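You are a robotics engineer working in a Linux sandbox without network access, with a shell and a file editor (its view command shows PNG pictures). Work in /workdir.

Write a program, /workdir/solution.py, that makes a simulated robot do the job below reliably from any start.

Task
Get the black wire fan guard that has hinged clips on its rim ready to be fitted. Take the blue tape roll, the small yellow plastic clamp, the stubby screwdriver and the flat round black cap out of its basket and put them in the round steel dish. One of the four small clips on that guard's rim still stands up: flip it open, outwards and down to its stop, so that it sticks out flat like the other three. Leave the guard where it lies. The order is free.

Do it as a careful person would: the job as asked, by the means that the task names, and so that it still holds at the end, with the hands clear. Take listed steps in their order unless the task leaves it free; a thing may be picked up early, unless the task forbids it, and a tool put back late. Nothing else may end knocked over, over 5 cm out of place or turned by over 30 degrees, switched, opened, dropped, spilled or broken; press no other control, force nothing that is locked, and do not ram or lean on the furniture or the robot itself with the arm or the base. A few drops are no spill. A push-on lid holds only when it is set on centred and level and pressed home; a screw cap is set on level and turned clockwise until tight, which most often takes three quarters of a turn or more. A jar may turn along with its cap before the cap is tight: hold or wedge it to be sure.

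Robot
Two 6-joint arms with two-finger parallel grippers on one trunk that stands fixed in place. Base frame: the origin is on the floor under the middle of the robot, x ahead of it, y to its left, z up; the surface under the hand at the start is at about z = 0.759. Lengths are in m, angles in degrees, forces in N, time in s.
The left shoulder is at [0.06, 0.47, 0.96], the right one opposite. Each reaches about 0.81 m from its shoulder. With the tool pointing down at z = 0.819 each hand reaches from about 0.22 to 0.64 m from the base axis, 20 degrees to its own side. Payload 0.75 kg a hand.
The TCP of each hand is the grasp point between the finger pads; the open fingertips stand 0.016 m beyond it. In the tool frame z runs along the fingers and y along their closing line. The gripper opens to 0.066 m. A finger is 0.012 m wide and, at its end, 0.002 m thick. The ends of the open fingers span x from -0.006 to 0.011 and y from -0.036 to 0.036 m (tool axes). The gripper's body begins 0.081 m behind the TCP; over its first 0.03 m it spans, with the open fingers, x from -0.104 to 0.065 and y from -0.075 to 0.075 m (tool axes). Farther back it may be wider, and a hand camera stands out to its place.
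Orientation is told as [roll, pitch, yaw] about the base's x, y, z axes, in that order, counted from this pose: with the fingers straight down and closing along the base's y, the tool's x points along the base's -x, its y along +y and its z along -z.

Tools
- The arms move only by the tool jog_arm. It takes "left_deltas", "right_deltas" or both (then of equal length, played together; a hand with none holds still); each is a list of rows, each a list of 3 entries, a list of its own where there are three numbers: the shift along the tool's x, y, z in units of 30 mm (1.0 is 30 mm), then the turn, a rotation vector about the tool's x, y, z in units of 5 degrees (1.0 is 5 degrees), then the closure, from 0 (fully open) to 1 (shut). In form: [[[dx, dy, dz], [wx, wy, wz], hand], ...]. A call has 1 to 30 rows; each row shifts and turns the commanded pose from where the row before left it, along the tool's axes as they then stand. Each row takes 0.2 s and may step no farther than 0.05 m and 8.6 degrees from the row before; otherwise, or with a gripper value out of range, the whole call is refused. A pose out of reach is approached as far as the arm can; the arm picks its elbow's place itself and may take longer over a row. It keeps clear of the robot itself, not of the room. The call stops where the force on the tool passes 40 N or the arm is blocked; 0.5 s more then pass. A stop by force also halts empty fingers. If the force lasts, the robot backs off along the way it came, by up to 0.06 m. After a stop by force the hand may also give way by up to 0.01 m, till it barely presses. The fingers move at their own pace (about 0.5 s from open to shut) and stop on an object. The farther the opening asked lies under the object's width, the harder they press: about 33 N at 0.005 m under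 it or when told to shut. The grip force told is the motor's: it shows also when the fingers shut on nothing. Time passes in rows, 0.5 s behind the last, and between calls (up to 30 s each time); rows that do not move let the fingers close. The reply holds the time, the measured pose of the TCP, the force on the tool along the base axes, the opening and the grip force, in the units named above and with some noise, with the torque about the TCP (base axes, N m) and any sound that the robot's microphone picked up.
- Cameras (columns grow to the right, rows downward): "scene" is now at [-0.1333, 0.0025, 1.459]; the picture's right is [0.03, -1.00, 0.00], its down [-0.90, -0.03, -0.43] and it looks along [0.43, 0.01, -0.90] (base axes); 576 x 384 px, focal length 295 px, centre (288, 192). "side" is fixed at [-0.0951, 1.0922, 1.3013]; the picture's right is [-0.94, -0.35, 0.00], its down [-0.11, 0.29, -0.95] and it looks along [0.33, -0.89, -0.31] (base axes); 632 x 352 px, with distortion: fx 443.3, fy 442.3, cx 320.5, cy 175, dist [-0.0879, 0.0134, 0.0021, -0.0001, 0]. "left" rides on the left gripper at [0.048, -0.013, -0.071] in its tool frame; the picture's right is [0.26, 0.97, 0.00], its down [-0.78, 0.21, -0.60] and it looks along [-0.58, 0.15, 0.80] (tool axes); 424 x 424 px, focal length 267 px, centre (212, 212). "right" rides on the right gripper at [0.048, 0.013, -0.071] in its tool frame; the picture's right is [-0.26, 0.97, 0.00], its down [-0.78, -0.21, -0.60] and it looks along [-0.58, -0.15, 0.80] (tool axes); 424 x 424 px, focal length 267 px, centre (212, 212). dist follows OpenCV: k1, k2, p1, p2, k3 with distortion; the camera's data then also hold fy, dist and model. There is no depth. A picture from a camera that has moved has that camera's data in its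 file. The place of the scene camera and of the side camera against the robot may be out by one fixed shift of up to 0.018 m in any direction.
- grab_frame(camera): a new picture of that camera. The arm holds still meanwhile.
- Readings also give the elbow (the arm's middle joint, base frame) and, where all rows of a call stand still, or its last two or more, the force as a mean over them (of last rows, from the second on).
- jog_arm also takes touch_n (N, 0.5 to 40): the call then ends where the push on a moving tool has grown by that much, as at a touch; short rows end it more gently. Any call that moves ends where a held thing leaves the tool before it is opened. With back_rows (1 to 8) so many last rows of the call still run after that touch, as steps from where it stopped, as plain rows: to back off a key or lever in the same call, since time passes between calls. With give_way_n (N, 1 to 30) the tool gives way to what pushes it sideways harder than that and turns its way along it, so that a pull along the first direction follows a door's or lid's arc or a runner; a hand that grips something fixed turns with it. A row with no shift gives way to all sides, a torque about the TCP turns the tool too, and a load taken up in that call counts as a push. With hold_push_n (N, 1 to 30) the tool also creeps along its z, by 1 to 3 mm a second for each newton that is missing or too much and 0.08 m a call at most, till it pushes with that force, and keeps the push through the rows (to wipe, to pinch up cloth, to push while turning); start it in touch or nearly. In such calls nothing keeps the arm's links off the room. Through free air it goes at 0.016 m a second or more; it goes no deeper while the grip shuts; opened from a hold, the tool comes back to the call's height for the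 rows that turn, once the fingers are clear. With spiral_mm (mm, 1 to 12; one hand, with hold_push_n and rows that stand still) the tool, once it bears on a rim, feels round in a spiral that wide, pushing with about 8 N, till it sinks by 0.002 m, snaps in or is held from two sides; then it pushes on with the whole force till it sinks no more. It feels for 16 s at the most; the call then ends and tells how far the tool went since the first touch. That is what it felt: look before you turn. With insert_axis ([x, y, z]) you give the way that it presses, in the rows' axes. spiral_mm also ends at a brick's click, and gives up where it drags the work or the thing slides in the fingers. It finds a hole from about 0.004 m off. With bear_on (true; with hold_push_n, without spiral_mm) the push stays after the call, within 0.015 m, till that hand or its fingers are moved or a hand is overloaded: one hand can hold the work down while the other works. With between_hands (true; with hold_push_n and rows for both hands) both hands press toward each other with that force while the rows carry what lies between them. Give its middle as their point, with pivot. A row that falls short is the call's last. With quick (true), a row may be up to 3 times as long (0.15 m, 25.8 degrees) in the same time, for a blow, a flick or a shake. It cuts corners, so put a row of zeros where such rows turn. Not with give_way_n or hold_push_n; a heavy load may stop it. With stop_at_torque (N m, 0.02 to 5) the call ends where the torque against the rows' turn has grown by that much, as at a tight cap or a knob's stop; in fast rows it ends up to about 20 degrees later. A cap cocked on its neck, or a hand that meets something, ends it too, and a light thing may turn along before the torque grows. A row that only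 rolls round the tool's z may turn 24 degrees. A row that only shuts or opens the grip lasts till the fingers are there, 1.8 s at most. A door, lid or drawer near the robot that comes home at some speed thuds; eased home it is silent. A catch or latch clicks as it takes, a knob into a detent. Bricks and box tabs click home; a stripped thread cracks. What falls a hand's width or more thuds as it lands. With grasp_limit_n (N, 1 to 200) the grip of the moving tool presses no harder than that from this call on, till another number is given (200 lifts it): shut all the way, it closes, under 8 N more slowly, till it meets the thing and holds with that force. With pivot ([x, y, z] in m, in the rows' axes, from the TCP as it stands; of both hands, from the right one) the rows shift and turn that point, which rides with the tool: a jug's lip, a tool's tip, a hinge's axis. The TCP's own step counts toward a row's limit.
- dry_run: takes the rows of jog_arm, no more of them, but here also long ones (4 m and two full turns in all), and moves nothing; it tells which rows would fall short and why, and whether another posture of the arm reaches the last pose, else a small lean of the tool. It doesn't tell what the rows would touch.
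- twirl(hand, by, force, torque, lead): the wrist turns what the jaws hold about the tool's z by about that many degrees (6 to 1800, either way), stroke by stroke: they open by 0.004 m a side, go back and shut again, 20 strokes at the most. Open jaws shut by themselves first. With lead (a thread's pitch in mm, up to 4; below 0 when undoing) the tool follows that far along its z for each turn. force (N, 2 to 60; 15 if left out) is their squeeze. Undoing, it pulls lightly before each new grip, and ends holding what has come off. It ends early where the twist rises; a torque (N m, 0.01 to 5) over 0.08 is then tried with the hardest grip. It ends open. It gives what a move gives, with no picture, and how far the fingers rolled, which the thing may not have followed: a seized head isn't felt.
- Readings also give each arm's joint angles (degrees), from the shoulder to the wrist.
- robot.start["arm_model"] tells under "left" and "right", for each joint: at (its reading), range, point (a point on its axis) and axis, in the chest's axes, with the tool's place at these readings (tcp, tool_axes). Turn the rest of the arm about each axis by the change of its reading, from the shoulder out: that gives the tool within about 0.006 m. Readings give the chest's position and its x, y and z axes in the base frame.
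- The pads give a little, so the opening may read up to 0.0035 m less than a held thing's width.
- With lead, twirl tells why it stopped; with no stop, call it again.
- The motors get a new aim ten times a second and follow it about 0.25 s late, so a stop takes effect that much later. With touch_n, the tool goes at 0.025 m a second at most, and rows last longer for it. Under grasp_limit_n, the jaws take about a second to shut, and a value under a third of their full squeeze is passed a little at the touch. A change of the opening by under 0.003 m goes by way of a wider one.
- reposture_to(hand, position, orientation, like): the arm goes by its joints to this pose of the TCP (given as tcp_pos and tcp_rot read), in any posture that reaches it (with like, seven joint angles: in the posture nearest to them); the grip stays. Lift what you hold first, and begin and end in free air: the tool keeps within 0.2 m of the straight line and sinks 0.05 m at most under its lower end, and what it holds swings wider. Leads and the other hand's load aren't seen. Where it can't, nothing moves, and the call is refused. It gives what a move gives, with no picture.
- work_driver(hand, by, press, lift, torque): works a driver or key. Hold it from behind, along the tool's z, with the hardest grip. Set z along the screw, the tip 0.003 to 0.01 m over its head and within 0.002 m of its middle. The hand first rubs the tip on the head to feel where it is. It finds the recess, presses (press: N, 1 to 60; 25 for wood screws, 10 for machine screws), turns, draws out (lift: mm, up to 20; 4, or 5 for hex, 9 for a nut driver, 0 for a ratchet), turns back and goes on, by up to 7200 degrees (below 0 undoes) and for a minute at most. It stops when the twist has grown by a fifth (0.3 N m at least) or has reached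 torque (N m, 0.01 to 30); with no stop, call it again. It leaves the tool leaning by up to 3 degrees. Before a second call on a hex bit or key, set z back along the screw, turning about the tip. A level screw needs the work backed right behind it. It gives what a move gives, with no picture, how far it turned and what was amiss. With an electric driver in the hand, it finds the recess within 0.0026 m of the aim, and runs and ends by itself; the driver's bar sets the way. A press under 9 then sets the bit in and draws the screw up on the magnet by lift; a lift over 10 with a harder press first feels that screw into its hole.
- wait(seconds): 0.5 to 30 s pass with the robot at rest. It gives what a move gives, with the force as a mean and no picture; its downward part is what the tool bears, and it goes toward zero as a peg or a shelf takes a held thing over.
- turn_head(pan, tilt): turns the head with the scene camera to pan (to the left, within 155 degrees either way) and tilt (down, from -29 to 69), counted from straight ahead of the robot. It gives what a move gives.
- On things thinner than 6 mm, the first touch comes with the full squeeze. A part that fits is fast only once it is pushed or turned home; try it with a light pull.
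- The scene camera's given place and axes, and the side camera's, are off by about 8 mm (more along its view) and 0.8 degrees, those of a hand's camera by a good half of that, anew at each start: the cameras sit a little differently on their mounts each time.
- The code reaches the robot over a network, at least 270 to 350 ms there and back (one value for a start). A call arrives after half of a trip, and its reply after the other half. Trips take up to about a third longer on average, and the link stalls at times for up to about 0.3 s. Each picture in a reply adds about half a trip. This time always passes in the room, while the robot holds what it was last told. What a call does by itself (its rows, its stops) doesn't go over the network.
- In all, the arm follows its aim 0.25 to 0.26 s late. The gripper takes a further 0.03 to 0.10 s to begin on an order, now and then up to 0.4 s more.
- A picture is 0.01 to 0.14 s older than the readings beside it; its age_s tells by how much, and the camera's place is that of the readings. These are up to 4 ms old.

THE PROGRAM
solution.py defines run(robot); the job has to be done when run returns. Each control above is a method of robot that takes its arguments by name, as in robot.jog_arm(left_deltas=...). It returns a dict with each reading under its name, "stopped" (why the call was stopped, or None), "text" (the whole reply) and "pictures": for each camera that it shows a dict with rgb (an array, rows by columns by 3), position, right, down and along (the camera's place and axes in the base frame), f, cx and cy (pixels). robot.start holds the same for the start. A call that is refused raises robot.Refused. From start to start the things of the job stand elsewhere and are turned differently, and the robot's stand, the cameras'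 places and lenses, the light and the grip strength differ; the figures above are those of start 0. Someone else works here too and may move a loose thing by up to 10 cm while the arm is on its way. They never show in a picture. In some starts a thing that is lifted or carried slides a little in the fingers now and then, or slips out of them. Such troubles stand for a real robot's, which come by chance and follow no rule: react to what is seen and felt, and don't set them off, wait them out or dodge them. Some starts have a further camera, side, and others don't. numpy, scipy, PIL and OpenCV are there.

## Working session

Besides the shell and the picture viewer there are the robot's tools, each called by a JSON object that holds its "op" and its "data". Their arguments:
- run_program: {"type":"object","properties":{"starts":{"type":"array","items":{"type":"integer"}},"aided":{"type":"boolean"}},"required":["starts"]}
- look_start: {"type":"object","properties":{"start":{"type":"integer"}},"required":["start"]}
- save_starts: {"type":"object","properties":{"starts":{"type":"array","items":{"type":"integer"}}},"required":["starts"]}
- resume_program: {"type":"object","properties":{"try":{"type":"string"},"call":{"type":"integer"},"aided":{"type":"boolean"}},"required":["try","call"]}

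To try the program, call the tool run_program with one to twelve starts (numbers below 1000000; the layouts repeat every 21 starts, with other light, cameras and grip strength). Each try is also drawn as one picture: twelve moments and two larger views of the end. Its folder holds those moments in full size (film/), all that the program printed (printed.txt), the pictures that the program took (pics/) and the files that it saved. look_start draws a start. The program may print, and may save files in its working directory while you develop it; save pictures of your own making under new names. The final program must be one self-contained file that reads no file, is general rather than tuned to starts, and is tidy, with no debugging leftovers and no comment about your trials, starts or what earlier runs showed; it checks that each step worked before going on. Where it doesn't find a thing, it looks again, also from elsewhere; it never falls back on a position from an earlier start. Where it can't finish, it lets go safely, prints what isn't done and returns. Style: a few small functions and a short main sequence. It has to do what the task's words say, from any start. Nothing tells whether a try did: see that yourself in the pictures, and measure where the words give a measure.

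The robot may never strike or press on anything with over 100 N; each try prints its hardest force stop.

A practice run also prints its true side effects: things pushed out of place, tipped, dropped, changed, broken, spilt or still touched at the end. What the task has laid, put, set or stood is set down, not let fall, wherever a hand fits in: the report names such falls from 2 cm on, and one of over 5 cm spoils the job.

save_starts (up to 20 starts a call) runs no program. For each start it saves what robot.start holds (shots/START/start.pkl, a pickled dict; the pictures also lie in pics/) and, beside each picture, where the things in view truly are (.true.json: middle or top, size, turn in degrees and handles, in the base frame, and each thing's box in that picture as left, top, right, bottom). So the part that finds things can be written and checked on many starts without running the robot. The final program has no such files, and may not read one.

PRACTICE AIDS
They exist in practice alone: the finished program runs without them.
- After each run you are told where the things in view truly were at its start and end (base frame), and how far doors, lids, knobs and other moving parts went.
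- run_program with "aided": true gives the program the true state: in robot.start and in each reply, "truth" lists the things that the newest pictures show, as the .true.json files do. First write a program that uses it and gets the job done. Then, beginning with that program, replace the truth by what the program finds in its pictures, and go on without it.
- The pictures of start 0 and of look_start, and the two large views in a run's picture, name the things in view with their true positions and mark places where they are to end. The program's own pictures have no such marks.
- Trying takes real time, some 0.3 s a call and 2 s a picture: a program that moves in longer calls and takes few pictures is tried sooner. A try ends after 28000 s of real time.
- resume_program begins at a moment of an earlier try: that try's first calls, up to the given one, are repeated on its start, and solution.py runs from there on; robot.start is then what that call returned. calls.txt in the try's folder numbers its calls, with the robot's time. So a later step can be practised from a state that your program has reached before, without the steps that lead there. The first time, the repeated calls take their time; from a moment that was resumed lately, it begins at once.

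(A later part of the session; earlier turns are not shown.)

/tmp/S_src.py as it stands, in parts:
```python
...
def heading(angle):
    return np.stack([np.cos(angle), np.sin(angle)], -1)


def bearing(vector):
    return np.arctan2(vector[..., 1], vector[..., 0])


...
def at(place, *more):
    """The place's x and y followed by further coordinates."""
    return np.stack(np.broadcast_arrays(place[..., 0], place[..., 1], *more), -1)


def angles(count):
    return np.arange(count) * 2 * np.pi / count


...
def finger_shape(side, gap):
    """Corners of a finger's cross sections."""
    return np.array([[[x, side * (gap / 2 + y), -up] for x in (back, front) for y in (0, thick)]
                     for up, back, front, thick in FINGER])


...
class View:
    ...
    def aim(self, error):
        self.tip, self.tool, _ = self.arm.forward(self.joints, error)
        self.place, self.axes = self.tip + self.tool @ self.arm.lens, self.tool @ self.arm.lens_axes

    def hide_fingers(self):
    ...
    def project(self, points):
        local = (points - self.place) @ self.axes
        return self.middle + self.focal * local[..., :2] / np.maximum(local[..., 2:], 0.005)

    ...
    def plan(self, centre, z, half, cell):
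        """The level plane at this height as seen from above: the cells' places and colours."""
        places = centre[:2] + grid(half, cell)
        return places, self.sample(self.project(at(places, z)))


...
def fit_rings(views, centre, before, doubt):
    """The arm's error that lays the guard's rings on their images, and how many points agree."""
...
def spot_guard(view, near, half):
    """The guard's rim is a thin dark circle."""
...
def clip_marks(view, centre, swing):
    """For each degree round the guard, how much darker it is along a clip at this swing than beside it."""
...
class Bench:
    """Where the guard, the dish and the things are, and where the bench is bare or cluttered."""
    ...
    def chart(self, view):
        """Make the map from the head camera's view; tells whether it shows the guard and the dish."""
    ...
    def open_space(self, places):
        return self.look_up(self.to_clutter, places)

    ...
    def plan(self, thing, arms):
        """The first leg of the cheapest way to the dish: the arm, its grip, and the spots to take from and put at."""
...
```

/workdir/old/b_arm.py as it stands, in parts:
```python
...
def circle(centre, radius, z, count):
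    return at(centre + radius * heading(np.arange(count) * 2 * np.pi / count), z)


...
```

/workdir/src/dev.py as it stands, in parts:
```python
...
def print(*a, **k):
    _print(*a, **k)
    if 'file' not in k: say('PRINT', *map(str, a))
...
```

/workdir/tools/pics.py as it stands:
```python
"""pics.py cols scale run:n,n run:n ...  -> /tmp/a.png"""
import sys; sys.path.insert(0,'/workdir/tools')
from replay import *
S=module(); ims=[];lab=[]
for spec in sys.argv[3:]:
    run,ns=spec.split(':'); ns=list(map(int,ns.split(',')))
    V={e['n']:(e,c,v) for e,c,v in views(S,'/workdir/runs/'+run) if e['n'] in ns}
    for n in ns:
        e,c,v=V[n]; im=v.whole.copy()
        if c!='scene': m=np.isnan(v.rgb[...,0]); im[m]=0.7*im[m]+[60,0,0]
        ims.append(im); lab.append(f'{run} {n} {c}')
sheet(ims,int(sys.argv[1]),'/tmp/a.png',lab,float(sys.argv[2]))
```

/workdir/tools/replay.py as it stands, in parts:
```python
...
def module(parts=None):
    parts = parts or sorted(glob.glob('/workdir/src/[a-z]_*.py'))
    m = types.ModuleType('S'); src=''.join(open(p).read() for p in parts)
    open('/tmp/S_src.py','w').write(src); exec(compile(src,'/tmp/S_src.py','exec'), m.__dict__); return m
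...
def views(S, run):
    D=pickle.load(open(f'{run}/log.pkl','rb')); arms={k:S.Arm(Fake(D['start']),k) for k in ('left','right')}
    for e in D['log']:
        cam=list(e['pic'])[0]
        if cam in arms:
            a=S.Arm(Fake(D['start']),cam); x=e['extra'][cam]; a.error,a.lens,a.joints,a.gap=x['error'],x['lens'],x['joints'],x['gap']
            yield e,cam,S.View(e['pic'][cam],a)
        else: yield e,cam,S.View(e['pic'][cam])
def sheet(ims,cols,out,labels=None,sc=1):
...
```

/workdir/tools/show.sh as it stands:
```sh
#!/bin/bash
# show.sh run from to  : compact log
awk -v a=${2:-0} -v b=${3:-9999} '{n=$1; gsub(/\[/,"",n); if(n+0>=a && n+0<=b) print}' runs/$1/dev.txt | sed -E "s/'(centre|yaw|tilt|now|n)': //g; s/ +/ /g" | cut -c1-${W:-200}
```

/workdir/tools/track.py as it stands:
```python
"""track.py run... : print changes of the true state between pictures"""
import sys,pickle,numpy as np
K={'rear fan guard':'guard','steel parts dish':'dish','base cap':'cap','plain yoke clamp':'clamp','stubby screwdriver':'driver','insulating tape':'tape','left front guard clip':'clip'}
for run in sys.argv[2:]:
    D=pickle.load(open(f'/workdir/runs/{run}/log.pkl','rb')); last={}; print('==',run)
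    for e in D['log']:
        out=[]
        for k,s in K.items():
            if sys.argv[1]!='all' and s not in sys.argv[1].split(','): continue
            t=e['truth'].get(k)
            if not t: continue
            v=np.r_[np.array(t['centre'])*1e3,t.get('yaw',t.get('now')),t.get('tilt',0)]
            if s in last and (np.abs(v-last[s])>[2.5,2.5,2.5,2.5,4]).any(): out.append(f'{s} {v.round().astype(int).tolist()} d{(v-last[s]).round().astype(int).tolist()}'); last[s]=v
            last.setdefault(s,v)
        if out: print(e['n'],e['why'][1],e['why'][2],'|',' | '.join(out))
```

```bash
cd /workdir && W=175 tools/show.sh 010_start16 429 446; echo ...; W=175 tools/show.sh 010_start16 508 515;  echo ...; W=175 tools/show.sh 010_start16 570 595 | grep -v seek; echo; W=175 tools/show.sh 010_start4 16 50 | grep -v "seek"
```

```text
[429 807s] mv l [0.28 0.52 0.979 0. 0. ] err [-4.6 -1.4 -2.2] [0.4 1.4] gap 0.066 0.0 F (2.2 -1.2 -9.9) elb 126
[430 812s] mv r [ 0.428 -0.073 0.83 0. 0. ] err [-1. -6. -9.9] [-0.3 -0.7] gap 0.0658 0.1 F (-15.9 -19.1 1.2) elb 58
[431 812s] seek tape roll [ 0.4285 -0.049 9.4248] 0.05 -> ([ 0.4445 -0.059 9.4248] 0.7495) {[0.44, -0.041, 0.768], -65.0, 0, 431}
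[431 812s] PLAN tape roll (right (3.1416 0.0) [ 0.4445 -0.059 14.399 ] [ 0.5264 -0.2033 8.3776]) (0.7317 3.1515 1.994)
[432 816s] mv r [ 0.422 -0.065 0.83 -1.309 0. ] err [1.1 0.5 0.5] [0. 0.1] gap 0.0658 0.1 F (-16.6 -19.0 -0.3) elb 57
[433 816s] seek tape roll [ 0.4445 -0.059 14.399 ] 0.05 -> ([ 0.4437 -0.0602 14.399 ] 0.8297) {[0.44, -0.041, 0.768], -65.0, 0, 433}
[434 818s] mv r [ 0.421 -0.066 0.799 17.541 0. ] err [ 1.2 0.3 -1.7] [-0.3 0. ] gap 0.0317 0.0 F (3.0 2.5 4.9) elb 60
[435 820s] mv r [ 0.421 -0.066 0.785 17.541 0. ] err [-0.6 -0.7 -0.4] [0.2 0. ] gap 0.0317 0.1 F (3.5 4.7 4.2) elb 61
[436 822s] mv r [ 0.421 -0.066 0.773 17.541 0. ] err [0.2 0.2 0. ] [ 0.2 -0.1] gap 0.0317 0.1 F (-10.0 -14.5 4.2) elb 61
[437 823s] mv r [ 0.421 -0.066 0.767 17.541 0. ] err [-1.7 -0.7 -1.6] [0.1 0.1] gap 0.0317 0.1 F (-5.0 -7.0 3.7) elb 61
[438 824s] mv r [ 0.421 -0.066 0.763 17.541 0. ] err [-2. -1. -0.2] [0.1 0.2] gap 0.0317 0.1 F (-2.1 -1.3 5.4) elb 61
[438 824s] lower right -0.2
[439 826s] grip right 0.0 0.013
[440 828s] mv r [ 0.42 -0.067 0.832 -1.307 0.004] err [-2.6 -1. -4.7] [0.1 0.6] gap 0.0154 1.3 F (0.9 -0.8 -8.4) elb 59
[441 830s] mv r [ 0.506 -0.215 0.832 -1.047 0. ] err [-7.2 9.7 4.6] [ 0.6 -1. ] gap 0.013 32.8 F (-33.6 -14.6 2.6) elb 72
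[442 830s] dish ([ 0.504 -0.2 ] 0.5841) [-1. -7.] {[0.499, -0.18, 0.78], 173.0, 0, 442}
[443 832s] mv r [ 0.505 -0.222 0.813 11.519 0. ] err [-0.9 14.8 17.1] [ 2.5 -0.5] gap 0.013 33.4 F (-12.6 6.8 20.3) elb 75
[444 834s] STOPPED stopped in row 3 (right hand): the force on the tool passed its limit at 42 N (the readings are from after the stop); the commanded pose is now the measured
[444 834s] PRINT Trouble: the right arm stopped: stopped in row 3 (right hand): the force on the tool passed its limit at 42 N (the readings are from after the stop); the comm
[445 835s] mv r [ 0.501 -0.207 0.832 -1.011 -0.012] err [-1.5 -0.8 0.7] [ 0.1 -0. ] gap 0.013 33.1 F (-24.2 -13.3 2.1) elb 73
[446 837s] mv r [ 0.421 -0.066 0.832 -1.309 0. ] err [2.8 0.3 0.2] [0.5 0.4] gap 0.013 33.2 F (-15.4 -21.1 -0.2) elb 58
...
[508 967s] mv r [ 0.428 -0.045 0.786 1.047 0.2 ] err [ 1.1 -3.3 -0.8] [ 0. -0.2] gap 0.0319 0.1 F (3.0 3.2 4.8) elb 69
[509 969s] mv r [ 0.428 -0.045 0.774 1.047 0.2 ] err [ 0.6 -3.3 0. ] [-0.1 -0.5] gap 0.0319 0.1 F (-12.5 -14.6 4.0) elb 69
[510 970s] mv r [ 0.428 -0.045 0.768 1.047 0.2 ] err [ 1. -3.2 -0.8] [-0.2 -0.5] gap 0.0319 0.2 F (-12.1 -15.2 4.9) elb 69
[511 972s] mv r [ 0.428 -0.045 0.764 1.047 0.2 ] err [ 1.2 -2.9 0.5] [-0.2 -0.4] gap 0.0319 0.1 F (-12.1 -14.9 5.5) elb 69
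[511 972s] lower right 0.5
[512 973s] grip right 0.0 0.0139
[513 975s] mv r [ 0.431 -0.047 0.832 1.047 0.197] err [ 1.2 -4.8 -6.4] [-0.1 -0.7] gap 0.0139 32.6 F (-0.7 -0.3 -10.0) elb 67
[514 978s] STOPPED stopped in row 11 (right hand): the force on the tool passed its limit at 40 N (the readings are from after the stop); the commanded pose is now the measure
[514 978s] PRINT Trouble: the right arm stopped: stopped in row 11 (right hand): the force on the tool passed its limit at 40 N (the readings are from after the stop); the com
[515 979s] mv r [ 0.494 -0.199 0.839 2.048 0.214] err [ 0. -0.5 -2. ] [0.3 0. ] gap 0.0136 32.4 F (18.4 11.1 -5.8) elb 75
...
[570 1099s] mv l [0.28 0.52 0.979 0. 0. ] err [ 3.2 -1.5 3.4] [-0.2 0.9] gap 0.066 0.0 F (13.8 1.3 2.1) elb 124
[571 1102s] mv r [ 0.459 -0.565 0.93 0.42 0. ] err [-2.2 -1.2 -7.4] [-0.3 -0.7] gap 0.066 0.1 F (-15.1 4.0 -2.8) elb 101
[573 1106s] mv r [ 0.467 -0.522 0.93 -0.78 0. ] err [ 0.2 -1. 3.3] [0.2 0. ] gap 0.066 0.0 F (-0.2 -0.4 -9.3) elb 100
[574 1106s] PLAN tape roll (right (0.0 0.0) [ 0.45 -0.0521 2.618 ] [ 0.5274 -0.2013 8.3776]) (0.4862 4.4858 3.3283)
[575 1113s] mv r [ 0.438 -0.073 0.83 2.618 0. ] err [ 1.5 -4.3 -9.6] [-0. -0.5] gap 0.066 0.0 F (-15.9 -19.9 0.4) elb 58
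[577 1115s] mv r [ 0.433 -0.073 0.799 2.618 0. ] err [-0. 2.2 -0.8] [-0.1 0. ] gap 0.0319 0.1 F (3.1 3.2 5.4) elb 60
[578 1117s] mv r [ 0.433 -0.073 0.785 2.618 0. ] err [-1.5 -0.5 -0.9] [-0.2 0.1] gap 0.0319 0.0 F (1.7 3.9 4.8) elb 62
[579 1118s] mv r [ 0.433 -0.073 0.773 2.618 0. ] err [ 0.1 -0.4 -0.7] [-0.1 -0.1] gap 0.0319 0.1 F (-15.1 -17.2 4.8) elb 61
[580 1120s] mv r [ 0.433 -0.073 0.767 2.618 0. ] err [ 0.1 -0.6 -0.1] [-0.1 -0.1] gap 0.0319 0.1 F (2.8 3.8 4.4) elb 62
[581 1121s] mv r [ 0.433 -0.073 0.763 2.618 0. ] err [-0.3 -0.8 1.8] [-0.1 -0. ] gap 0.0326 1.3 F (-15.6 -18.2 7.3) elb 62
[581 1121s] lower right 1.8
[582 1122s] grip right 0.0 0.0139
[583 1124s] mv r [ 0.433 -0.074 0.832 2.618 0.004] err [-0.9 -4. -6.5] [ 0.1 -0. ] gap 0.0139 33.6 F (-1.2 -1.2 -8.3) elb 60
[584 1127s] mv r [ 0.507 -0.213 0.832 2.094 0. ] err [0.2 0.7 4.1] [0.2 0.3] gap 0.0134 32.8 F (-18.1 -11.6 -0.3) elb 74
[585 1127s] dish ([ 0.502 -0.195] 0.5138) [-4. -4.] {[0.499, -0.18, 0.78], 173.0, 0, 585}
[586 1129s] mv r [ 0.503 -0.217 0.813 8.378 0. ] err [-1.3 -0. 0.2] [-0.2 0.3] gap 0.0134 33.3 F (-4.4 -3.0 2.4) elb 77
[587 1131s] mv r [ 0.503 -0.217 0.799 8.378 0. ] err [-0.9 -1.2 -2. ] [-0.1 -0. ] gap 0.0134 32.8 F (-8.1 -5.4 3.7) elb 77
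[588 1132s] mv r [ 0.503 -0.217 0.787 8.378 0. ] err [0.8 2.5 2.5] [0.1 0.2] gap 0.0134 32.9 F (-14.1 -10.2 5.5) elb 77
[589 1134s] mv r [ 0.503 -0.217 0.781 8.378 0. ] err [1.7 3.7 6.9] [0.2 0.2] gap 0.0134 33.0 F (-11.4 -5.8 12.4) elb 77
[590 1135s] mv r [ 0.503 -0.217 0.788 8.378 0. ] err [0.5 3.1 0.8] [-0. 0.1] gap 0.0134 33.4 F (16.2 11.7 -4.9) elb 77
[590 1135s] lower right 10.9
[591 1136s] grip right 0.0204 0.0205
[592 1138s] mv r [ 0.502 -0.216 0.83 2.094 -0.001] err [ 0.5 1.4 -3.3] [-0.4 -0.1] gap 0.0205 0.2 F (-1.5 -0.2 -8.9) elb 75
[593 1142s] mv r [ 0.452 -0.226 0.9 0.556 0. ] err [0.1 0.1 3.3] [0.4 0.4] gap 0.066 0.1 F (-15.0 -10.1 -1.6) elb 85
[594 1142s] dish ([ 0.505 -0.191] 0.691) [3. 4.] {[0.499, -0.18, 0.78], 173.0, 0, 594}
[595 1146s] mv r [ 0.28 -0.52 0.979 -0. 0. ] err [-0.5 4.6 2.9] [-0. 1.3] gap 0.066 0.0 F (13.7 0.5 2.8) elb 130
[595 1146s] PRINT Done.

[16 36s] mv l [ 0.336 0.133 0.857 -0.794 0. ] err [ 0.2 0.8 -0.9] [ 0.2 -0.3] gap 0.0659 0.0 F (-8.9 12.6 -0.3) elb 91
[17 36s] rings 61 [ 9.2993 -5.6916 18.1229 8.2216 -2.3557]
[17 36s] mark 259.0 0 0.4951 {[0.327, 0.099, 0.815], 0.0, 17}
[18 39s] mv l [0.356 0.134 0.836 6.039 0. ] err [ 0.2 -0.9 -0.7] [-0.2 0.1] gap 0.0 26.0 F (2.4 -3.7 6.9) elb 90
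[19 40s] mv l [0.356 0.134 0.819 6.039 0. ] err [ 1.9 1.1 -0.4] [0.4 0. ] gap 0.0 25.5 F (2.3 -3.8 6.0) elb 91
[20 45s] mv l [0.349 0.101 0.793 6.039 0. ] err [ 0.7 -1.1 2.7] [-0. 0.3] gap 0.0 25.8 F (3.0 -3.7 6.7) elb 85
[21 47s] mv l [ 0.35 0.1 0.852 -0.245 0.005] err [ 0.4 0.2 -0.5] [ 0.1 -0.1] gap 0.0 25.9 F (-2.3 2.0 -9.3) elb 82
[22 49s] mv l [ 0.342 0.131 0.857 -0.776 0. ] err [-0.7 -1.2 2.1] [0.2 0.3] gap 0.0659 0.1 F (10.9 -15.2 -2.0) elb 90
[23 49s] rings 51 [ 9.2119 -1.3468 2.7508 1.7245 0.1396]
[23 49s] mark 256.0 0 0.4062 {[0.324, 0.092, 0.797], 90.0, 23}
[23 49s] PRINT Trouble: the clip does not lie flat
[24 54s] mv l [0.28 0.52 0.979 0. 0. ] err [ 1.3 -0.8 3.1] [-0.2 1.1] gap 0.0659 0.0 F (1.7 -2.1 -9.9) elb 127
[26 55s] dish ([ 0.308 -0.118] 0.6151) [ -42. -118.] {[0.29, -0.135, 0.78], -178.0, 0, 26}
[26 55s] clips [255. 139. 345. 65.]
[26 55s] CHART True (0.6183 0.6151) [0.378 0.246] [ 0.308 -0.118] {[0.36, 0.23, 0.784], -1.0, 0, 26} {[0.29, -0.135, 0.78], -178.0, 0, 26}
[27 61s] mv r [0.226 0.053 0.92 0.903 0. ] err [ 2.8 -4.7 -11.8] [-0.4 -1. ] gap 0.0659 0.1 F (-4.4 -20.8 -2.1) elb 55
[29 64s] mv r [0.34 0.02 0.9 1.403 0. ] err [ 2. 1.9 -1.6] [ 0. -0.] gap 0.0659 0.1 F (-9.9 -17.7 -1.9) elb 50
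[30 64s] rings 457 [-3.9592 2.1666 0.1887 4.1606 -0.2658]
[30 64s] rings 457 [0.0045 0.038 0.0056 0.0164 0.0098]
[30 64s] CAL right [ 0.0439 0.0087 -0.0696] [ 2.9157 -0.3671] [0.02 0.0106 0.0017]
[31 68s] mv r [ 0.291 -0.142 0.9 0.957 0. ] err [ 0.1 -2.2 4.9] [0.3 0.5] gap 0.0659 0.0 F (8.1 13.8 0.1) elb 105
[32 68s] dish ([ 0.307 -0.118] 0.6959) [-1. 0.] {[0.29, -0.135, 0.78], -178.0, 0, 32}
[33 72s] mv r [ 0.28 -0.52 0.979 -0. 0. ] err [-1.7 3. -4.5] [ 0.1 -0.1] gap 0.0659 0.2 F (-8.2 4.6 -6.1) elb 129
[34 76s] mv l [ 0.357 0.289 0.96 -1.114 0. ] err [-2.3 1.5 -4.2] [-0.1 -0.7] gap 0.0659 0.2 F (-10.6 8.0 -4.1) elb 105
[36 79s] mv l [ 0.337 0.251 0.94 -0.114 0. ] err [ 0. 1.2 -4. ] [-0.1 -0.6] gap 0.0659 0.0 F (-2.2 3.3 2.0) elb 106
[37 79s] rings 327 [ 8.1765 49.1269 17.4737 -10.0886 2.3419]
[37 79s] rings 326 [ 0.0298 0.2947 0.101 -0.0706 0.0244]
[37 79s] CAL left [ 0.0407 -0.0135 -0.0654] [-0.7878 0.0291] [ 0.013 -0.0004 0.0011]
[38 83s] mv l [ 0.334 0.131 0.857 -0.812 0. ] err [ 0.3 -2.1 -0.7] [0.2 0. ] gap 0.0659 0.1 F (-9.4 12.4 1.4) elb 96
[39 83s] rings 66 [ 9.9124 -9.4145 10.5213 9.1374 -1.141 ]
[39 83s] mark 262.0 105 0.4464 {[0.324, 0.092, 0.797], 90.0, 39}
[40 88s] mv l [0.277 0.316 0.857 1.405 0. ] err [ 2.9 -1.1 3.6] [-0.1 -0.8] gap 0.0659 0.1 F (8.6 -9.2 -1.0) elb 137
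[41 88s] rings 39 [ -0.569 -6.774 -16.1192 -5.6188 1.806 ]
[41 88s] mark 144.0 105 0.4678 {[0.324, 0.092, 0.797], 90.0, 41}
[42 92s] mv l [0.398 0.36 0.857 0.113 0.4 ] err [-0. 1.5 -1.4] [ 0.3 -0.5] gap 0.0659 0.0 F (1.8 -2.3 6.6) elb 132
[43 92s] rings 45 [-4.6925 15.6512 -2.7178 12.5841 -1.8622]
[43 92s] mark 69.0 105 0.5489 {[0.324, 0.092, 0.797], 90.0, 43}
[43 92s] CLIP {[0.324, 0.092, 0.797], 90.0, 43} {[0.36, 0.23, 0.784], -1.0, 0, 43}
[43 92s] PLAN black cap (left (0.0 0.0) [0.4212 0.1988 4.7124] [0.33 0.0265 5.236 ]) (0.4226 5.4006 0.0008)
[44 97s] mv l [ 0.421 0.199 0.83 -1.571 0. ] err [-2.4 1.7 -2.5] [-0.2 -0.4] gap 0.0659 0.1 F (-13.1 10.3 0.1) elb 90
[45 97s] PLAN black cap (left (0.0 0.0) [0.4064 0.2 4.7124] [0.33 0.0265 5.236 ]) (0.1464 5.4006 0.0008)
[46 100s] mv l [ 0.406 0.2 0.83 -1.571 0. ] err [-0.9 -1.9 -0.4] [-0.4 0.2] gap 0.0659 0.1 F (13.3 -12.0 -3.2) elb 93
[48 102s] mv l [0.406 0.2 0.8 4.712 0. ] err [ 1. 0.5 -0.3] [-0. -0.1] gap 0.0659 0.1 F (3.1 -3.3 5.4) elb 95
[49 104s] mv l [0.406 0.2 0.786 4.712 0. ] err [ 0.2 -0.5 -0.3] [-0. -0.1] gap 0.0659 0.0 F (4.4 -1.6 5.9) elb 95
[50 105s] mv l [0.406 0.2 0.774 4.712 0. ] err [ 0.6 0.3 -0.9] [ 0.1 -0.1] gap 0.0659 0.0 F (4.0 -3.4 5.6) elb 95
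```

```bash
cd /workdir && export OMP_NUM_THREADS=1 && python3 tools/track.py guard,clip 010_start{1,3,4,7,10,11,13,14,15} | cut -c1-170; for s in 1 3 4 5 7 9 10 11 13 14 15 16; do echo -n "$s: "; grep " mark " runs/010_start$s/dev.txt | sed -E "s/.*mark ([0-9.]+) ([0-9]+) ([0-9.]+).*'now': ([0-9.]+).*/\1 sw\2 m\3 true\4/" | tr '\n' '|'; echo; done; python3 tools/pics.py 4 0.75 010_start16:442,585,594 010_start4:17,23
```

```text
== 010_start1
23 check_clip open_clip | clip [374, 41, 797, 90, 0] d[-3, -8, -18, 90, 0]
137 locate advance | clip [377, 40, 797, 90, 0] d[3, -1, 0, 0, 0]
== 010_start3
25 check_clip open_clip | clip [373, 42, 797, 90, 0] d[-4, -7, -18, 90, 0]
48 locate advance | guard [410, 180, 784, -3, 0] d[0, 0, 0, -3, 0] | clip [368, 43, 797, 90, 0] d[-5, 1, 0, 0, 0]
96 locate advance | clip [372, 42, 797, 90, 0] d[4, -1, 0, 0, 0]
== 010_start4
23 check_clip open_clip | clip [324, 92, 797, 90, 0] d[-3, -7, -18, 90, 0]
108 put advance | guard [357, 234, 784, 5, 0] d[-3, 4, 0, 5, 0] | clip [335, 92, 797, 90, 0] d[11, 0, 0, 0, 0]
== 010_start7
25 check_clip open_clip | clip [324, 42, 797, 90, 0] d[-3, -7, -18, 90, 0]
93 locate advance | clip [328, 41, 797, 90, 0] d[4, -1, 0, 0, 0]
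== 010_start10
23 check_clip open_clip | clip [374, 42, 797, 90, 0] d[-3, -7, -18, 90, 0]
84 put advance | clip [379, 39, 797, 90, 0] d[5, -3, 0, 0, 0]
== 010_start11
23 check_clip open_clip | clip [375, 41, 797, 90, 0] d[-2, -8, -18, 90, 0]
91 locate advance | guard [413, 180, 784, 0, 0] d[3, 0, 0, 0, 0] | clip [378, 41, 797, 90, 0] d[3, 0, 0, 0, 0]
== 010_start13
23 check_clip open_clip | clip [324, 92, 797, 90, 0] d[-3, -7, -18, 90, 0]
83 put advance | clip [328, 90, 797, 90, 0] d[4, -2, 0, 0, 0]
== 010_start14
23 check_clip open_clip | clip [374, 42, 797, 90, 0] d[-3, -7, -18, 90, 0]
137 locate advance | clip [377, 41, 797, 90, 0] d[3, -1, 0, 0, 0]
== 010_start15
27 check_clip open_clip | clip [375, 41, 797, 90, 0] d[-2, -8, -18, 90, 0]
1: 257.0 sw0 m0.4987 true0.0|257.0 sw105 m0.4343 true90.0|
3: 255.0 sw0 m0.4216 true0.0|255.0 sw105 m0.4089 true90.0|
4: 259.0 sw0 m0.4951 true0.0|256.0 sw0 m0.4062 true90.0|262.0 sw105 m0.4464 true90.0|144.0 sw105 m0.4678 true90.0|69.0 sw105 m0.5489 true90.0|
5: 255.0 sw0 m0.4299 true0.0|255.0 sw105 m0.4513 true90.0|
7: 253.0 sw0 m0.4567 true0.0|253.0 sw105 m0.503 true90.0|
9: 256.0 sw0 m0.4756 true0.0|256.0 sw105 m0.4584 true90.0|
10: 255.0 sw0 m0.4927 true0.0|255.0 sw105 m0.4987 true90.0|
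11: 252.0 sw0 m0.4672 true0.0|252.0 sw105 m0.5008 true90.0|
13: 256.0 sw0 m0.5271 true0.0|256.0 sw105 m0.5265 true90.0|
14: 256.0 sw0 m0.451 true0.0|256.0 sw105 m0.4834 true90.0|
15: 257.0 sw0 m0.4666 true0.0|259.0 sw105 m0.4606 true90.0|
16: 252.0 sw0 m0.395 true0.0|254.0 sw105 m0.4488 true90.0|
```

View /tmp/a.png

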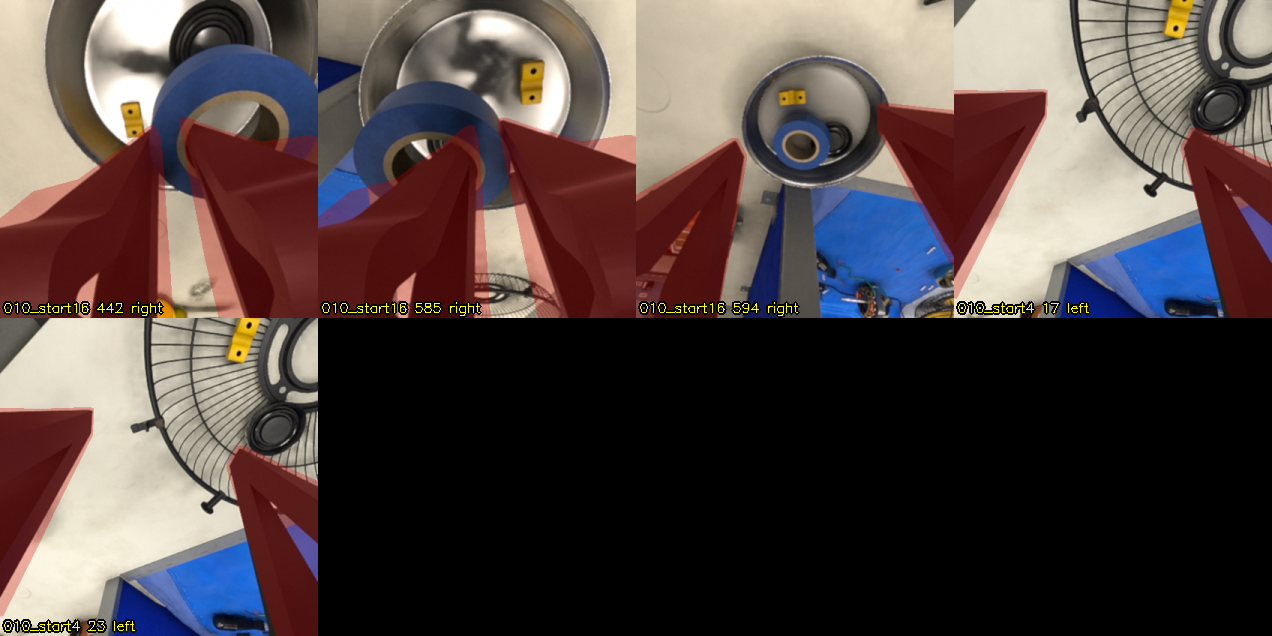

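```bash
cd /workdir && export OMP_NUM_THREADS=1 && cat tools/replay.py | head -60; for s in 1 3 4 5 7 9 10 11 13 14 15 16; do echo "$s: $(grep -E 'CAL|rings' runs/010_start$s/dev.txt | head -8 | sed -E 's/\[[0-9]+ [0-9]+s\]//; s/ +/ /g' | awk '/rings/{if(p!="rings"||NR>6)printf "r%s ",$2; p="rings"} /CAL/{printf "%s ",$0; p=""}')"; done | cut -c1-260
```

```text
import sys, pickle, numpy as np, cv2, glob, os
import types
def module(parts=None):
    parts = parts or sorted(glob.glob('/workdir/src/[a-z]_*.py'))
    m = types.ModuleType('S'); src=''.join(open(p).read() for p in parts)
    open('/tmp/S_src.py','w').write(src); exec(compile(src,'/tmp/S_src.py','exec'), m.__dict__); return m
class Fake:
    def __init__(s,start): s.start=start
def views(S, run):
    D=pickle.load(open(f'{run}/log.pkl','rb')); arms={k:S.Arm(Fake(D['start']),k) for k in ('left','right')}
    for e in D['log']:
        cam=list(e['pic'])[0]
        if cam in arms:
            a=S.Arm(Fake(D['start']),cam); x=e['extra'][cam]; a.error,a.lens,a.joints,a.gap=x['error'],x['lens'],x['joints'],x['gap']
            yield e,cam,S.View(e['pic'][cam],a)
        else: yield e,cam,S.View(e['pic'][cam])
def sheet(ims,cols,out,labels=None,sc=1):
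    ims=[np.ascontiguousarray(np.nan_to_num(i,nan=128).clip(0,255).astype(np.uint8)) for i in ims]
    ims=[np.ascontiguousarray((i if i.ndim==3 else np.dstack([i]*3))[...,::-1]) for i in ims]
    if sc!=1: ims=[cv2.resize(i,None,fx=sc,fy=sc,interpolation=cv2.INTER_AREA if sc<1 else cv2.INTER_CUBIC) for i in ims]
    if labels:
        for i,l in zip(ims,labels): cv2.putText(i,str(l),(3,i.shape[0]-6),0,0.45,(0,0,0),3); cv2.putText(i,str(l),(3,i.shape[0]-6),0,0.45,(0,255,255),1)
    H=max(i.shape[0] for i in ims);W=max(i.shape[1] for i in ims)
    ims=[cv2.copyMakeBorder(i,0,H-i.shape[0],0,W-i.shape[1],0) for i in ims]
    while len(ims)%cols: ims.append(np.zeros_like(ims[0]))
    cv2.imwrite(out,np.vstack([np.hstack(ims[i:i+cols]) for i in range(0,len(ims),cols)]))
1: r495  CAL right [ 0.0539 0.0121 -0.0792] [ 1.3798 -1.2678] [0.0122 0.0024 0.0056] r427  CAL left [ 0.0483 -0.0111 -0.0706] [-0.6668 -1.388 ] [-0.0012 0.0113 0. ] r82 r79 
3: r453  CAL right [ 0.0571 0.0129 -0.0764] [0.4485 1.0111] [0.0198 0.0105 0.0005] r411  CAL left [ 0.0425 -0.0155 -0.0714] [2.354 0.6896] [ 0.0188 0.0256 -0.0009] r67 r74 
4: r451  CAL right [ 0.0439 0.0087 -0.0696] [ 3.1423 -0.4934] [0.0218 0.0105 0.0019] r252  CAL left [ 0.0405 -0.0135 -0.065 ] [-2.3186 -2.3993] [-0.0094 0.0078 0.0009] r61 r51 
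5: r395  CAL right [ 0.0441 0.0103 -0.0636] [-0.8354 -3.5099] [-0.0358 0.0095 -0.0043] r391  CAL left [ 0.0425 -0.0171 -0.071 ] [ 1.1045 -1.5953] [-0.0124 0.0163 0.0004] r57 r72 
7: r386  CAL right [ 0.0507 0.0137 -0.0666] [-0.2072 -1.1593] [0.0047 0.0009 0.0014] r411  CAL left [ 0.0473 -0.0121 -0.0724] [2.2643 0.4102] [0.0176 0.0164 0.0009] r66 r68 
9: r490  CAL right [ 0.0475 0.0157 -0.0728] [-0.185 -0.6786] [-0.0083 -0.0012 -0.0012] r468  CAL left [ 0.0501 -0.0117 -0.0776] [-0.0588 -0.9318] [-0.0133 -0.0001 0.0016] r82 r81 
10: r368  CAL right [ 0.0461 0.0155 -0.0708] [-0.0713 -0.8222] [ 0.0017 -0.0004 -0.0025] r444  CAL left [ 0.0495 -0.0159 -0.0736] [ 2.586 -1.349] [0.0171 0.0093 0.0028] r72 r77 
11: r376  CAL right [ 0.0451 0.0129 -0.0696] [ 3.7068 -1.5984] [0.0067 0.0032 0.0041] r336  CAL left [ 0.0535 -0.0071 -0.0724] [ 0.5859 -1.1379] [0.0118 0.0179 0.0001] r77 r81 
13: r362  CAL right [ 0.0463 0.0105 -0.0722] [0.1753 1.3454] [-0.0047 -0.0063 0.0012] r446  CAL left [ 0.0471 -0.0107 -0.0728] [-0.104 0.7701] [ 0.0096 -0.0077 0.0007] r70 r76 
14: r296  CAL right [ 0.0437 0.0135 -0.0678] [-4.063 0.3061] [-0.0224 -0.0027 0.0006] r462  CAL left [ 0.0455 -0.0137 -0.0688] [1.7592 0.9801] [-0.0105 -0.0085 0.0011] r83 r70 
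15: r366  CAL right [ 0.0515 0.0167 -0.0736] [0.8046 0.3001] [0.0416 0.006 0.0001] r275  CAL left [ 0.0513 -0.0189 -0.0802] [-2.3107 -0.6464] [0.0153 0.0003 0.0008] r87 r72 
16: r433  CAL right [ 0.0485 0.0069 -0.0656] [1.204 2.9004] [ 0.0165 -0.0213 0.0054] r390  CAL left [ 0.0473 -0.0155 -0.0716] [ 2.0954 -0.445 ] [-0.0061 0.0047 0.0005] r68 r81 
```

```bash
cd /workdir && export OMP_NUM_THREADS=1 && cat > tools/calibs.py <<'EOF'
import sys,time; sys.path.insert(0,'/workdir/tools')
from replay import *
S=module(); np.set_printoptions(precision=1,suppress=True,linewidth=200)
def pairs(pats):
    for p in pats:
        for run in sorted(glob.glob(f'/workdir/runs/{p}')):
            VV=[x for x in views(S,run)]; done=set()
            for i,(e,c,v) in enumerate(VV[:-2]):
                if 'calibrate' in e['why'] and 'calibrate' in VV[i+1][0]['why'] and VV[i+1][1]==c and c not in done and 'calibrate' in e['why'][:3]:
                    done.add(c); nx=next(x for x,_,_ in VV[i+2:])
                    arm=v.arm; v2=VV[i+1][2]; v2.arm=arm; arm.lens=nx['extra'][c]['lens']; arm.error=np.zeros(5)
                    v.hide_fingers(); v2.hide_fingers()
                    yield run.split('/')[-1],c,arm,[v,v2],e['guard'],e['truth']
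if __name__=='__main__':
  for run,c,arm,V,guard,T in pairs(sys.argv[1:]):
    res=[]; t0=time.time()
    for a,b in [(0,0),(0.05,0),(-0.05,0),(0,0.05),(0,-0.05)]:
        e0=np.r_[a,b,0,0,0]
        for v in V: v.aim(e0)
        seen=max((S.spot_guard(v,guard,0.08) for v in V),key=lambda f:f[1])[0]
        err=e0+np.r_[0,0,guard-seen,0]
        for _ in range(2): err,ag=S.fit_rings(V,guard,err,[0.03,0.03,0.05,0.05,0.005])
        res.append((ag,err))
    best=max(res,key=lambda r:r[0])
    print(run,c[0],[r[0] for r in res],np.degrees(res[0][1][:2]),np.degrees(best[1][:2]),(best[1][2:]-res[0][1][2:])*1e3,round(time.time()-t0,1),flush=True)
EOF
(python3 tools/calibs.py '010_start1*' > /tmp/c1.txt &  python3 tools/calibs.py '010_start[3-9]' '008_start[28]' > /tmp/c2.txt; wait); cat /tmp/c1.txt /tmp/c2.txt
```

```text
010_start1 r [495, 495, 495, 495, 495] [ 1.4 -1.3] [ 1.4 -1.3] [0. 0. 0.] 1.4
010_start1 l [428, 428, 428, 428, 428] [-0.7 -1.4] [-0.7 -1.4] [0. 0. 0.] 1.8
010_start10 r [368, 368, 368, 368, 369] [-0.1 -0.8] [-0.1 -0.8] [-0.1 -0.1 -0.1] 3.3
010_start10 l [444, 444, 444, 444, 444] [ 2.6 -1.3] [ 2.6 -1.3] [0. 0. 0.] 1.9
010_start11 r [401, 404, 86, 404, 403] [ 3.7 -1.6] [ 3.7 -1.6] [0.1 0.1 0.1] 3.9
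010_start11 l [336, 336, 336, 337, 336] [ 0.6 -1.1] [ 0.6 -1.1] [ 0. -0.  0.] 2.2
010_start13 r [363, 363, 364, 363, 363] [0.2 1.3] [0.2 1.3] [-0. -0. -0.] 2.5
010_start13 l [445, 445, 445, 445, 445] [-0.1  0.8] [-0.1  0.8] [0. 0. 0.] 1.4
010_start14 r [296, 144, 296, 296, 296] [-4.1  0.3] [-4.1  0.3] [0. 0. 0.] 2.3
010_start14 l [460, 460, 460, 460, 460] [1.8 1. ] [1.8 1. ] [0. 0. 0.] 1.7
010_start15 r [367, 367, 367, 367, 134] [0.8 0.3] [0.8 0.3] [0. 0. 0.] 2.3
010_start15 l [272, 272, 272, 272, 272] [-2.3 -0.6] [-2.3 -0.6] [0. 0. 0.] 2.3
010_start16 r [403, 434, 98, 400, 397] [1.2 2.9] [1.2 2.6] [-1.5 -2.2 -1.2] 2.8
010_start16 l [392, 392, 392, 392, 392] [ 2.1 -0.4] [ 2.1 -0.4] [0. 0. 0.] 2.2
010_start3 r [454, 454, 454, 454, 141] [0.4 1. ] [0.4 1. ] [0. 0. 0.] 1.6
010_start3 l [411, 411, 411, 411, 411] [2.4 0.7] [2.4 0.7] [0. 0. 0.] 1.5
010_start4 r [452, 452, 465, 452, 452] [ 3.1 -0.5] [ 3.1 -0.4] [0.2 0.5 0.2] 2.2
010_start4 l [265, 259, 267, 284, 265] [-2.3 -2.4] [-1.4  0. ] [18.7 -6.4  1.7] 2.5
010_start5 r [379, 379, 379, 393, 379] [-0.8 -3.5] [-0.7 -2.5] [4.1 7.8 3.2] 2.1
010_start5 l [391, 391, 391, 391, 391] [ 1.1 -1.6] [ 1.1 -1.6] [0. 0. 0.] 1.7
010_start7 r [386, 386, 386, 386, 386] [-0.2 -1.2] [-0.2 -1.2] [0. 0. 0.] 1.7
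010_start7 l [408, 408, 408, 408, 408] [2.3 0.4] [2.3 0.4] [0. 0. 0.] 1.5
010_start9 r [490, 490, 490, 490, 122] [-0.2 -0.7] [-0.2 -0.7] [0. 0. 0.] 1.5
010_start9 l [468, 468, 468, 468, 468] [-0.1 -0.9] [-0.1 -0.9] [0. 0. 0.] 1.7
008_start2 r [373, 373, 373, 373, 373] [ 1.5 -1.4] [ 1.5 -1.4] [0. 0. 0.] 2.3
008_start2 l [371, 371, 371, 371, 371] [ 5.4 -0.1] [ 5.4 -0.1] [0. 0. 0.] 2.3
008_start8 r [416, 416, 416, 153, 179] [-0.4 -0.7] [-0.4 -0.7] [0. 0. 0.] 1.7
008_start8 l [397, 397, 397, 397, 397] [ 2.8 -0.9] [ 2.8 -0.9] [0. 0. 0.] 1.7
```

```bash
cd /workdir && export OMP_NUM_THREADS=1 && cat > /tmp/ov.py <<'EOF'
import sys; sys.path.insert(0,'/workdir/tools')
from calibs import *
ims=[]
for run,c,arm,V,guard,T in pairs(['010_start4']):
    if c!='left': continue
    for a,b in [(0,0),(0,0.05)]:
        e0=np.r_[a,b,0,0,0]
        for v in V: v.aim(e0)
        seen=max((S.spot_guard(v,guard,0.08) for v in V),key=lambda f:f[1])[0]
        err=e0+np.r_[0,0,guard-seen,0]
        for _ in range(2): err,ag=S.fit_rings(V,guard,err,[0.03,0.03,0.05,0.05,0.005])
        for v in V:
            v.aim(err); im=cv2.resize(v.whole,None,fx=1.4,fy=1.4).clip(0,255).astype(np.uint8)
            for r,z,_,_ in S.RINGS:
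                for p in v.project(S.at(guard+r*S.heading(S.angles(90)),z)): cv2.circle(im,tuple(((p+0.5)*1.4-0.5).round().astype(int)),1,(255,0,0),-1)
            for side in (1,-1):
                for p in v.project(v.tip+S.finger_shape(side,v.gap)@v.tool.T).reshape(-1,2): cv2.circle(im,tuple(((p+0.5)*1.4-0.5).round().astype(int)),2,(0,255,0),-1)
            ims.append(im)
sheet(ims,2,'/tmp/a.png')
EOF
python3 /tmp/ov.py
```

```text
(no output)
```

View /tmp/a.png

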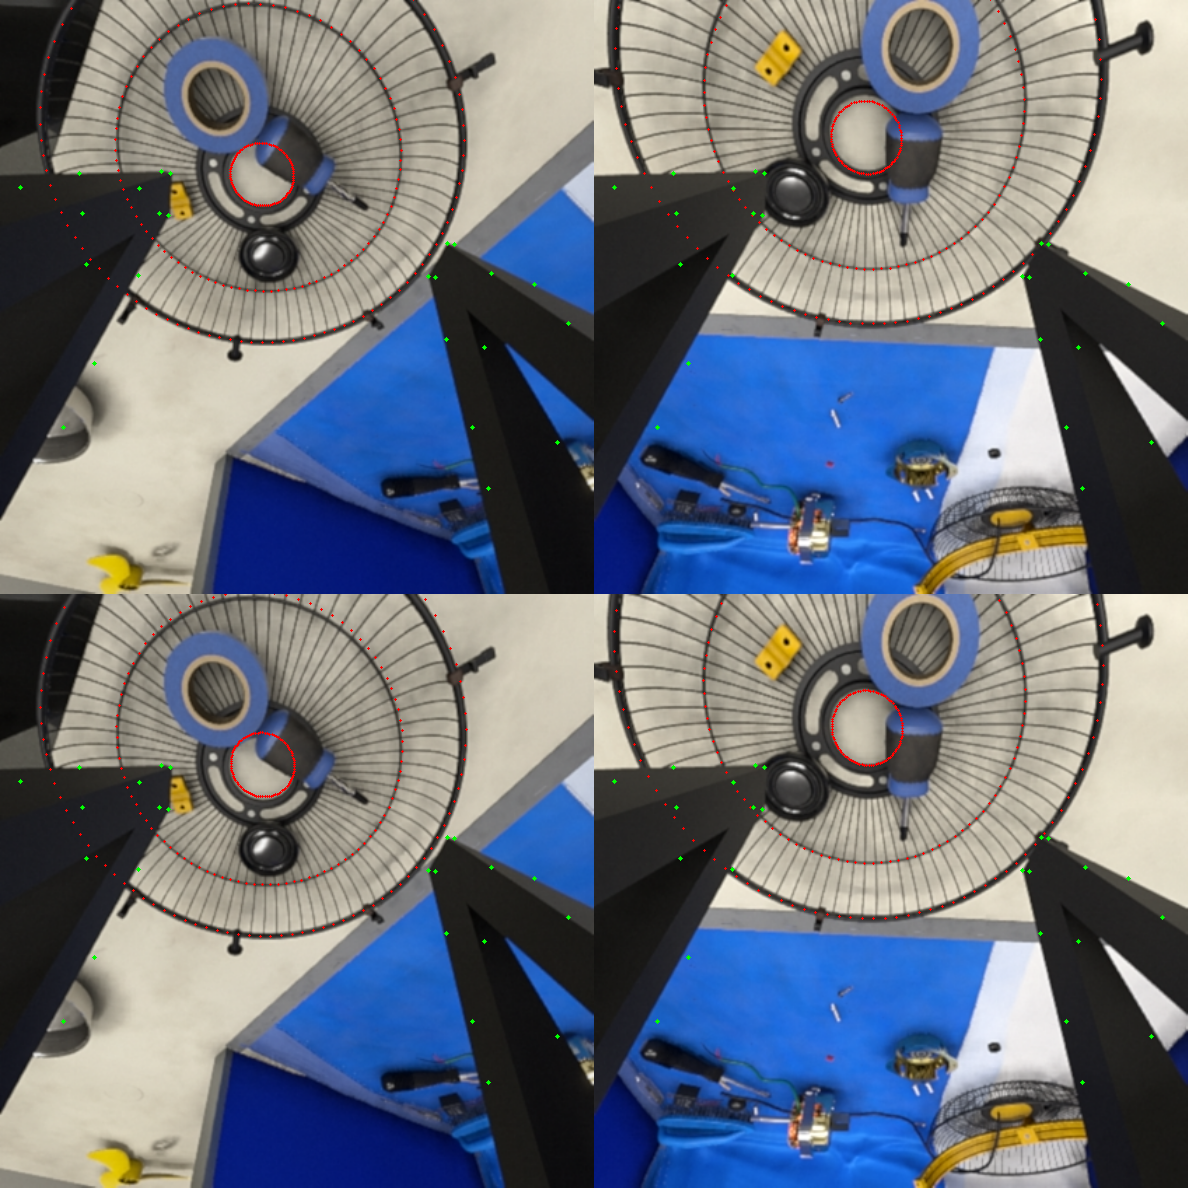

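```bash
cd /workdir && export OMP_NUM_THREADS=1 && cat > tools/marks.py <<'EOF'
import sys; sys.path.insert(0,'/workdir/tools')
from replay import *
S=module(); np.set_printoptions(precision=2,suppress=True,linewidth=200)
for p in sys.argv[1:]:
  for run in sorted(glob.glob(f'/workdir/runs/{p}')):
    for e,c,v in views(S,run):
        if 'check_clip' not in e['why']: continue
        err,ag=S.fit_rings([v],e['guard'],v.arm.error,[0.005,0.005,0.01,0.01,0.001])
        a=np.degrees(S.bearing(v.tip[:2]+0.015*S.heading(S.bearing(-v.tool[:,0]))-e['guard']))
        deg=(round(a)+np.arange(-9,10))%360
        m=np.array([S.clip_marks(v,e['guard'],sw)[deg] for sw in range(0,106,15)])
        print(run[-8:],e['n'],ag,int(e['truth']['left front guard clip']['now']),m.max(1),deg[m.argmax(1)][[0,6,7]])
EOF
python3 tools/marks.py '010_*'
```

```text
0_start1 17 82 0 [0.5  0.22 0.09 0.05 0.06 0.07 0.14 0.27] [257 261 262]
0_start1 23 79 90 [0.43 0.35 0.23 0.2  0.2  0.35 0.32 0.43] [253 257 257]
_start10 17 72 0 [0.49 0.19 0.08 0.03 0.03 0.07 0.08 0.21] [255 260 261]
_start10 23 77 90 [0.44 0.32 0.3  0.24 0.19 0.26 0.41 0.5 ] [250 254 255]
_start11 17 77 0 [ 0.47  0.16  0.07 -0.   -0.    0.06  0.07  0.18] [252 257 258]
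_start11 23 81 90 [0.4  0.32 0.25 0.24 0.24 0.23 0.34 0.5 ] [248 251 252]
_start13 17 70 0 [0.53 0.21 0.09 0.1  0.1  0.08 0.16 0.25] [256 261 261]
_start13 23 76 90 [0.45 0.37 0.27 0.27 0.28 0.22 0.38 0.53] [252 255 256]
_start14 17 83 0 [0.45 0.2  0.08 0.05 0.06 0.07 0.15 0.26] [256 260 261]
_start14 23 70 90 [0.41 0.3  0.29 0.23 0.18 0.24 0.39 0.48] [251 255 256]
_start15 21 87 0 [0.47 0.22 0.1  0.04 0.03 0.11 0.19 0.27] [257 262 263]
_start15 27 72 90 [0.41 0.32 0.25 0.2  0.18 0.26 0.34 0.46] [254 258 259]
_start16 17 68 0 [ 0.39  0.09  0.02  0.02  0.02  0.01 -0.01  0.07] [252 257 258]
_start16 23 81 90 [0.39 0.3  0.27 0.23 0.21 0.23 0.31 0.45] [249 253 254]
0_start3 19 67 0 [0.42 0.14 0.05 0.01 0.01 0.03 0.07 0.17] [255 260 260]
0_start3 25 74 90 [0.4  0.31 0.26 0.22 0.18 0.25 0.33 0.41] [250 254 255]
0_start4 17 61 0 [0.5  0.25 0.15 0.06 0.07 0.15 0.25 0.36] [259 263 263]
0_start4 23 51 90 [0.41 0.31 0.24 0.19 0.17 0.26 0.28 0.4 ] [256 260 260]
0_start4 39 66 90 [0.37 0.27 0.23 0.17 0.18 0.26 0.35 0.45] [257 261 262]
0_start4 41 39 90 [0.46 0.34 0.13 0.04 0.02 0.14 0.3  0.47] [147 144 144]
0_start4 43 45 90 [0.29 0.23 0.21 0.19 0.23 0.28 0.51 0.55] [77 70 69]
0_start5 17 57 0 [0.43 0.14 0.02 0.01 0.01 0.   0.05 0.13] [255 260 261]
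0_start5 23 72 90 [0.42 0.34 0.28 0.24 0.24 0.27 0.32 0.45] [251 255 255]
0_start7 19 66 0 [0.46 0.15 0.06 0.01 0.01 0.01 0.06 0.15] [253 258 259]
0_start7 25 68 90 [0.43 0.32 0.32 0.26 0.23 0.24 0.39 0.5 ] [248 252 253]
0_start9 17 82 0 [0.48 0.21 0.09 0.06 0.06 0.08 0.17 0.24] [256 261 261]
0_start9 23 81 90 [0.4  0.32 0.24 0.21 0.21 0.24 0.3  0.46] [252 256 256]
```

```bash
cd /workdir && export OMP_NUM_THREADS=1 && cat > tools/chartpic.py <<'EOF'
import sys; sys.path.insert(0,'/workdir/tools')
from replay import *
S=module(); ims=[];lab=[]
for spec in sys.argv[1:]:
    run,ns=spec.split(':'); ns=list(map(int,ns.split(',')))
    for e,c,v in views(S,'/workdir/runs/'+run):
        if c=='scene' and (e['n'] in ns or ns==[0]):
            B=S.Bench(); B.chart(v); mid=B.dish+[0.04,0.03]; cc=0.001
            p,col=v.plan(mid,S.TABLE,0.2,cc); im=np.nan_to_num(col*200).clip(0,255).astype(np.uint8).copy()
            o=B.open_space(p); im[(o<0)&(cv2.dilate((o>0).astype(np.uint8),np.ones((3,3)))>0)]=(255,0,0)
            ims.append(im[::-1,::-1]); lab.append(f"{run} {e['n']}")
sheet(ims,3,'/tmp/a.png',lab)
EOF
python3 tools/chartpic.py 010_start16:4,71,222,458,528 010_start9:4
```

```text
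(no output)
```

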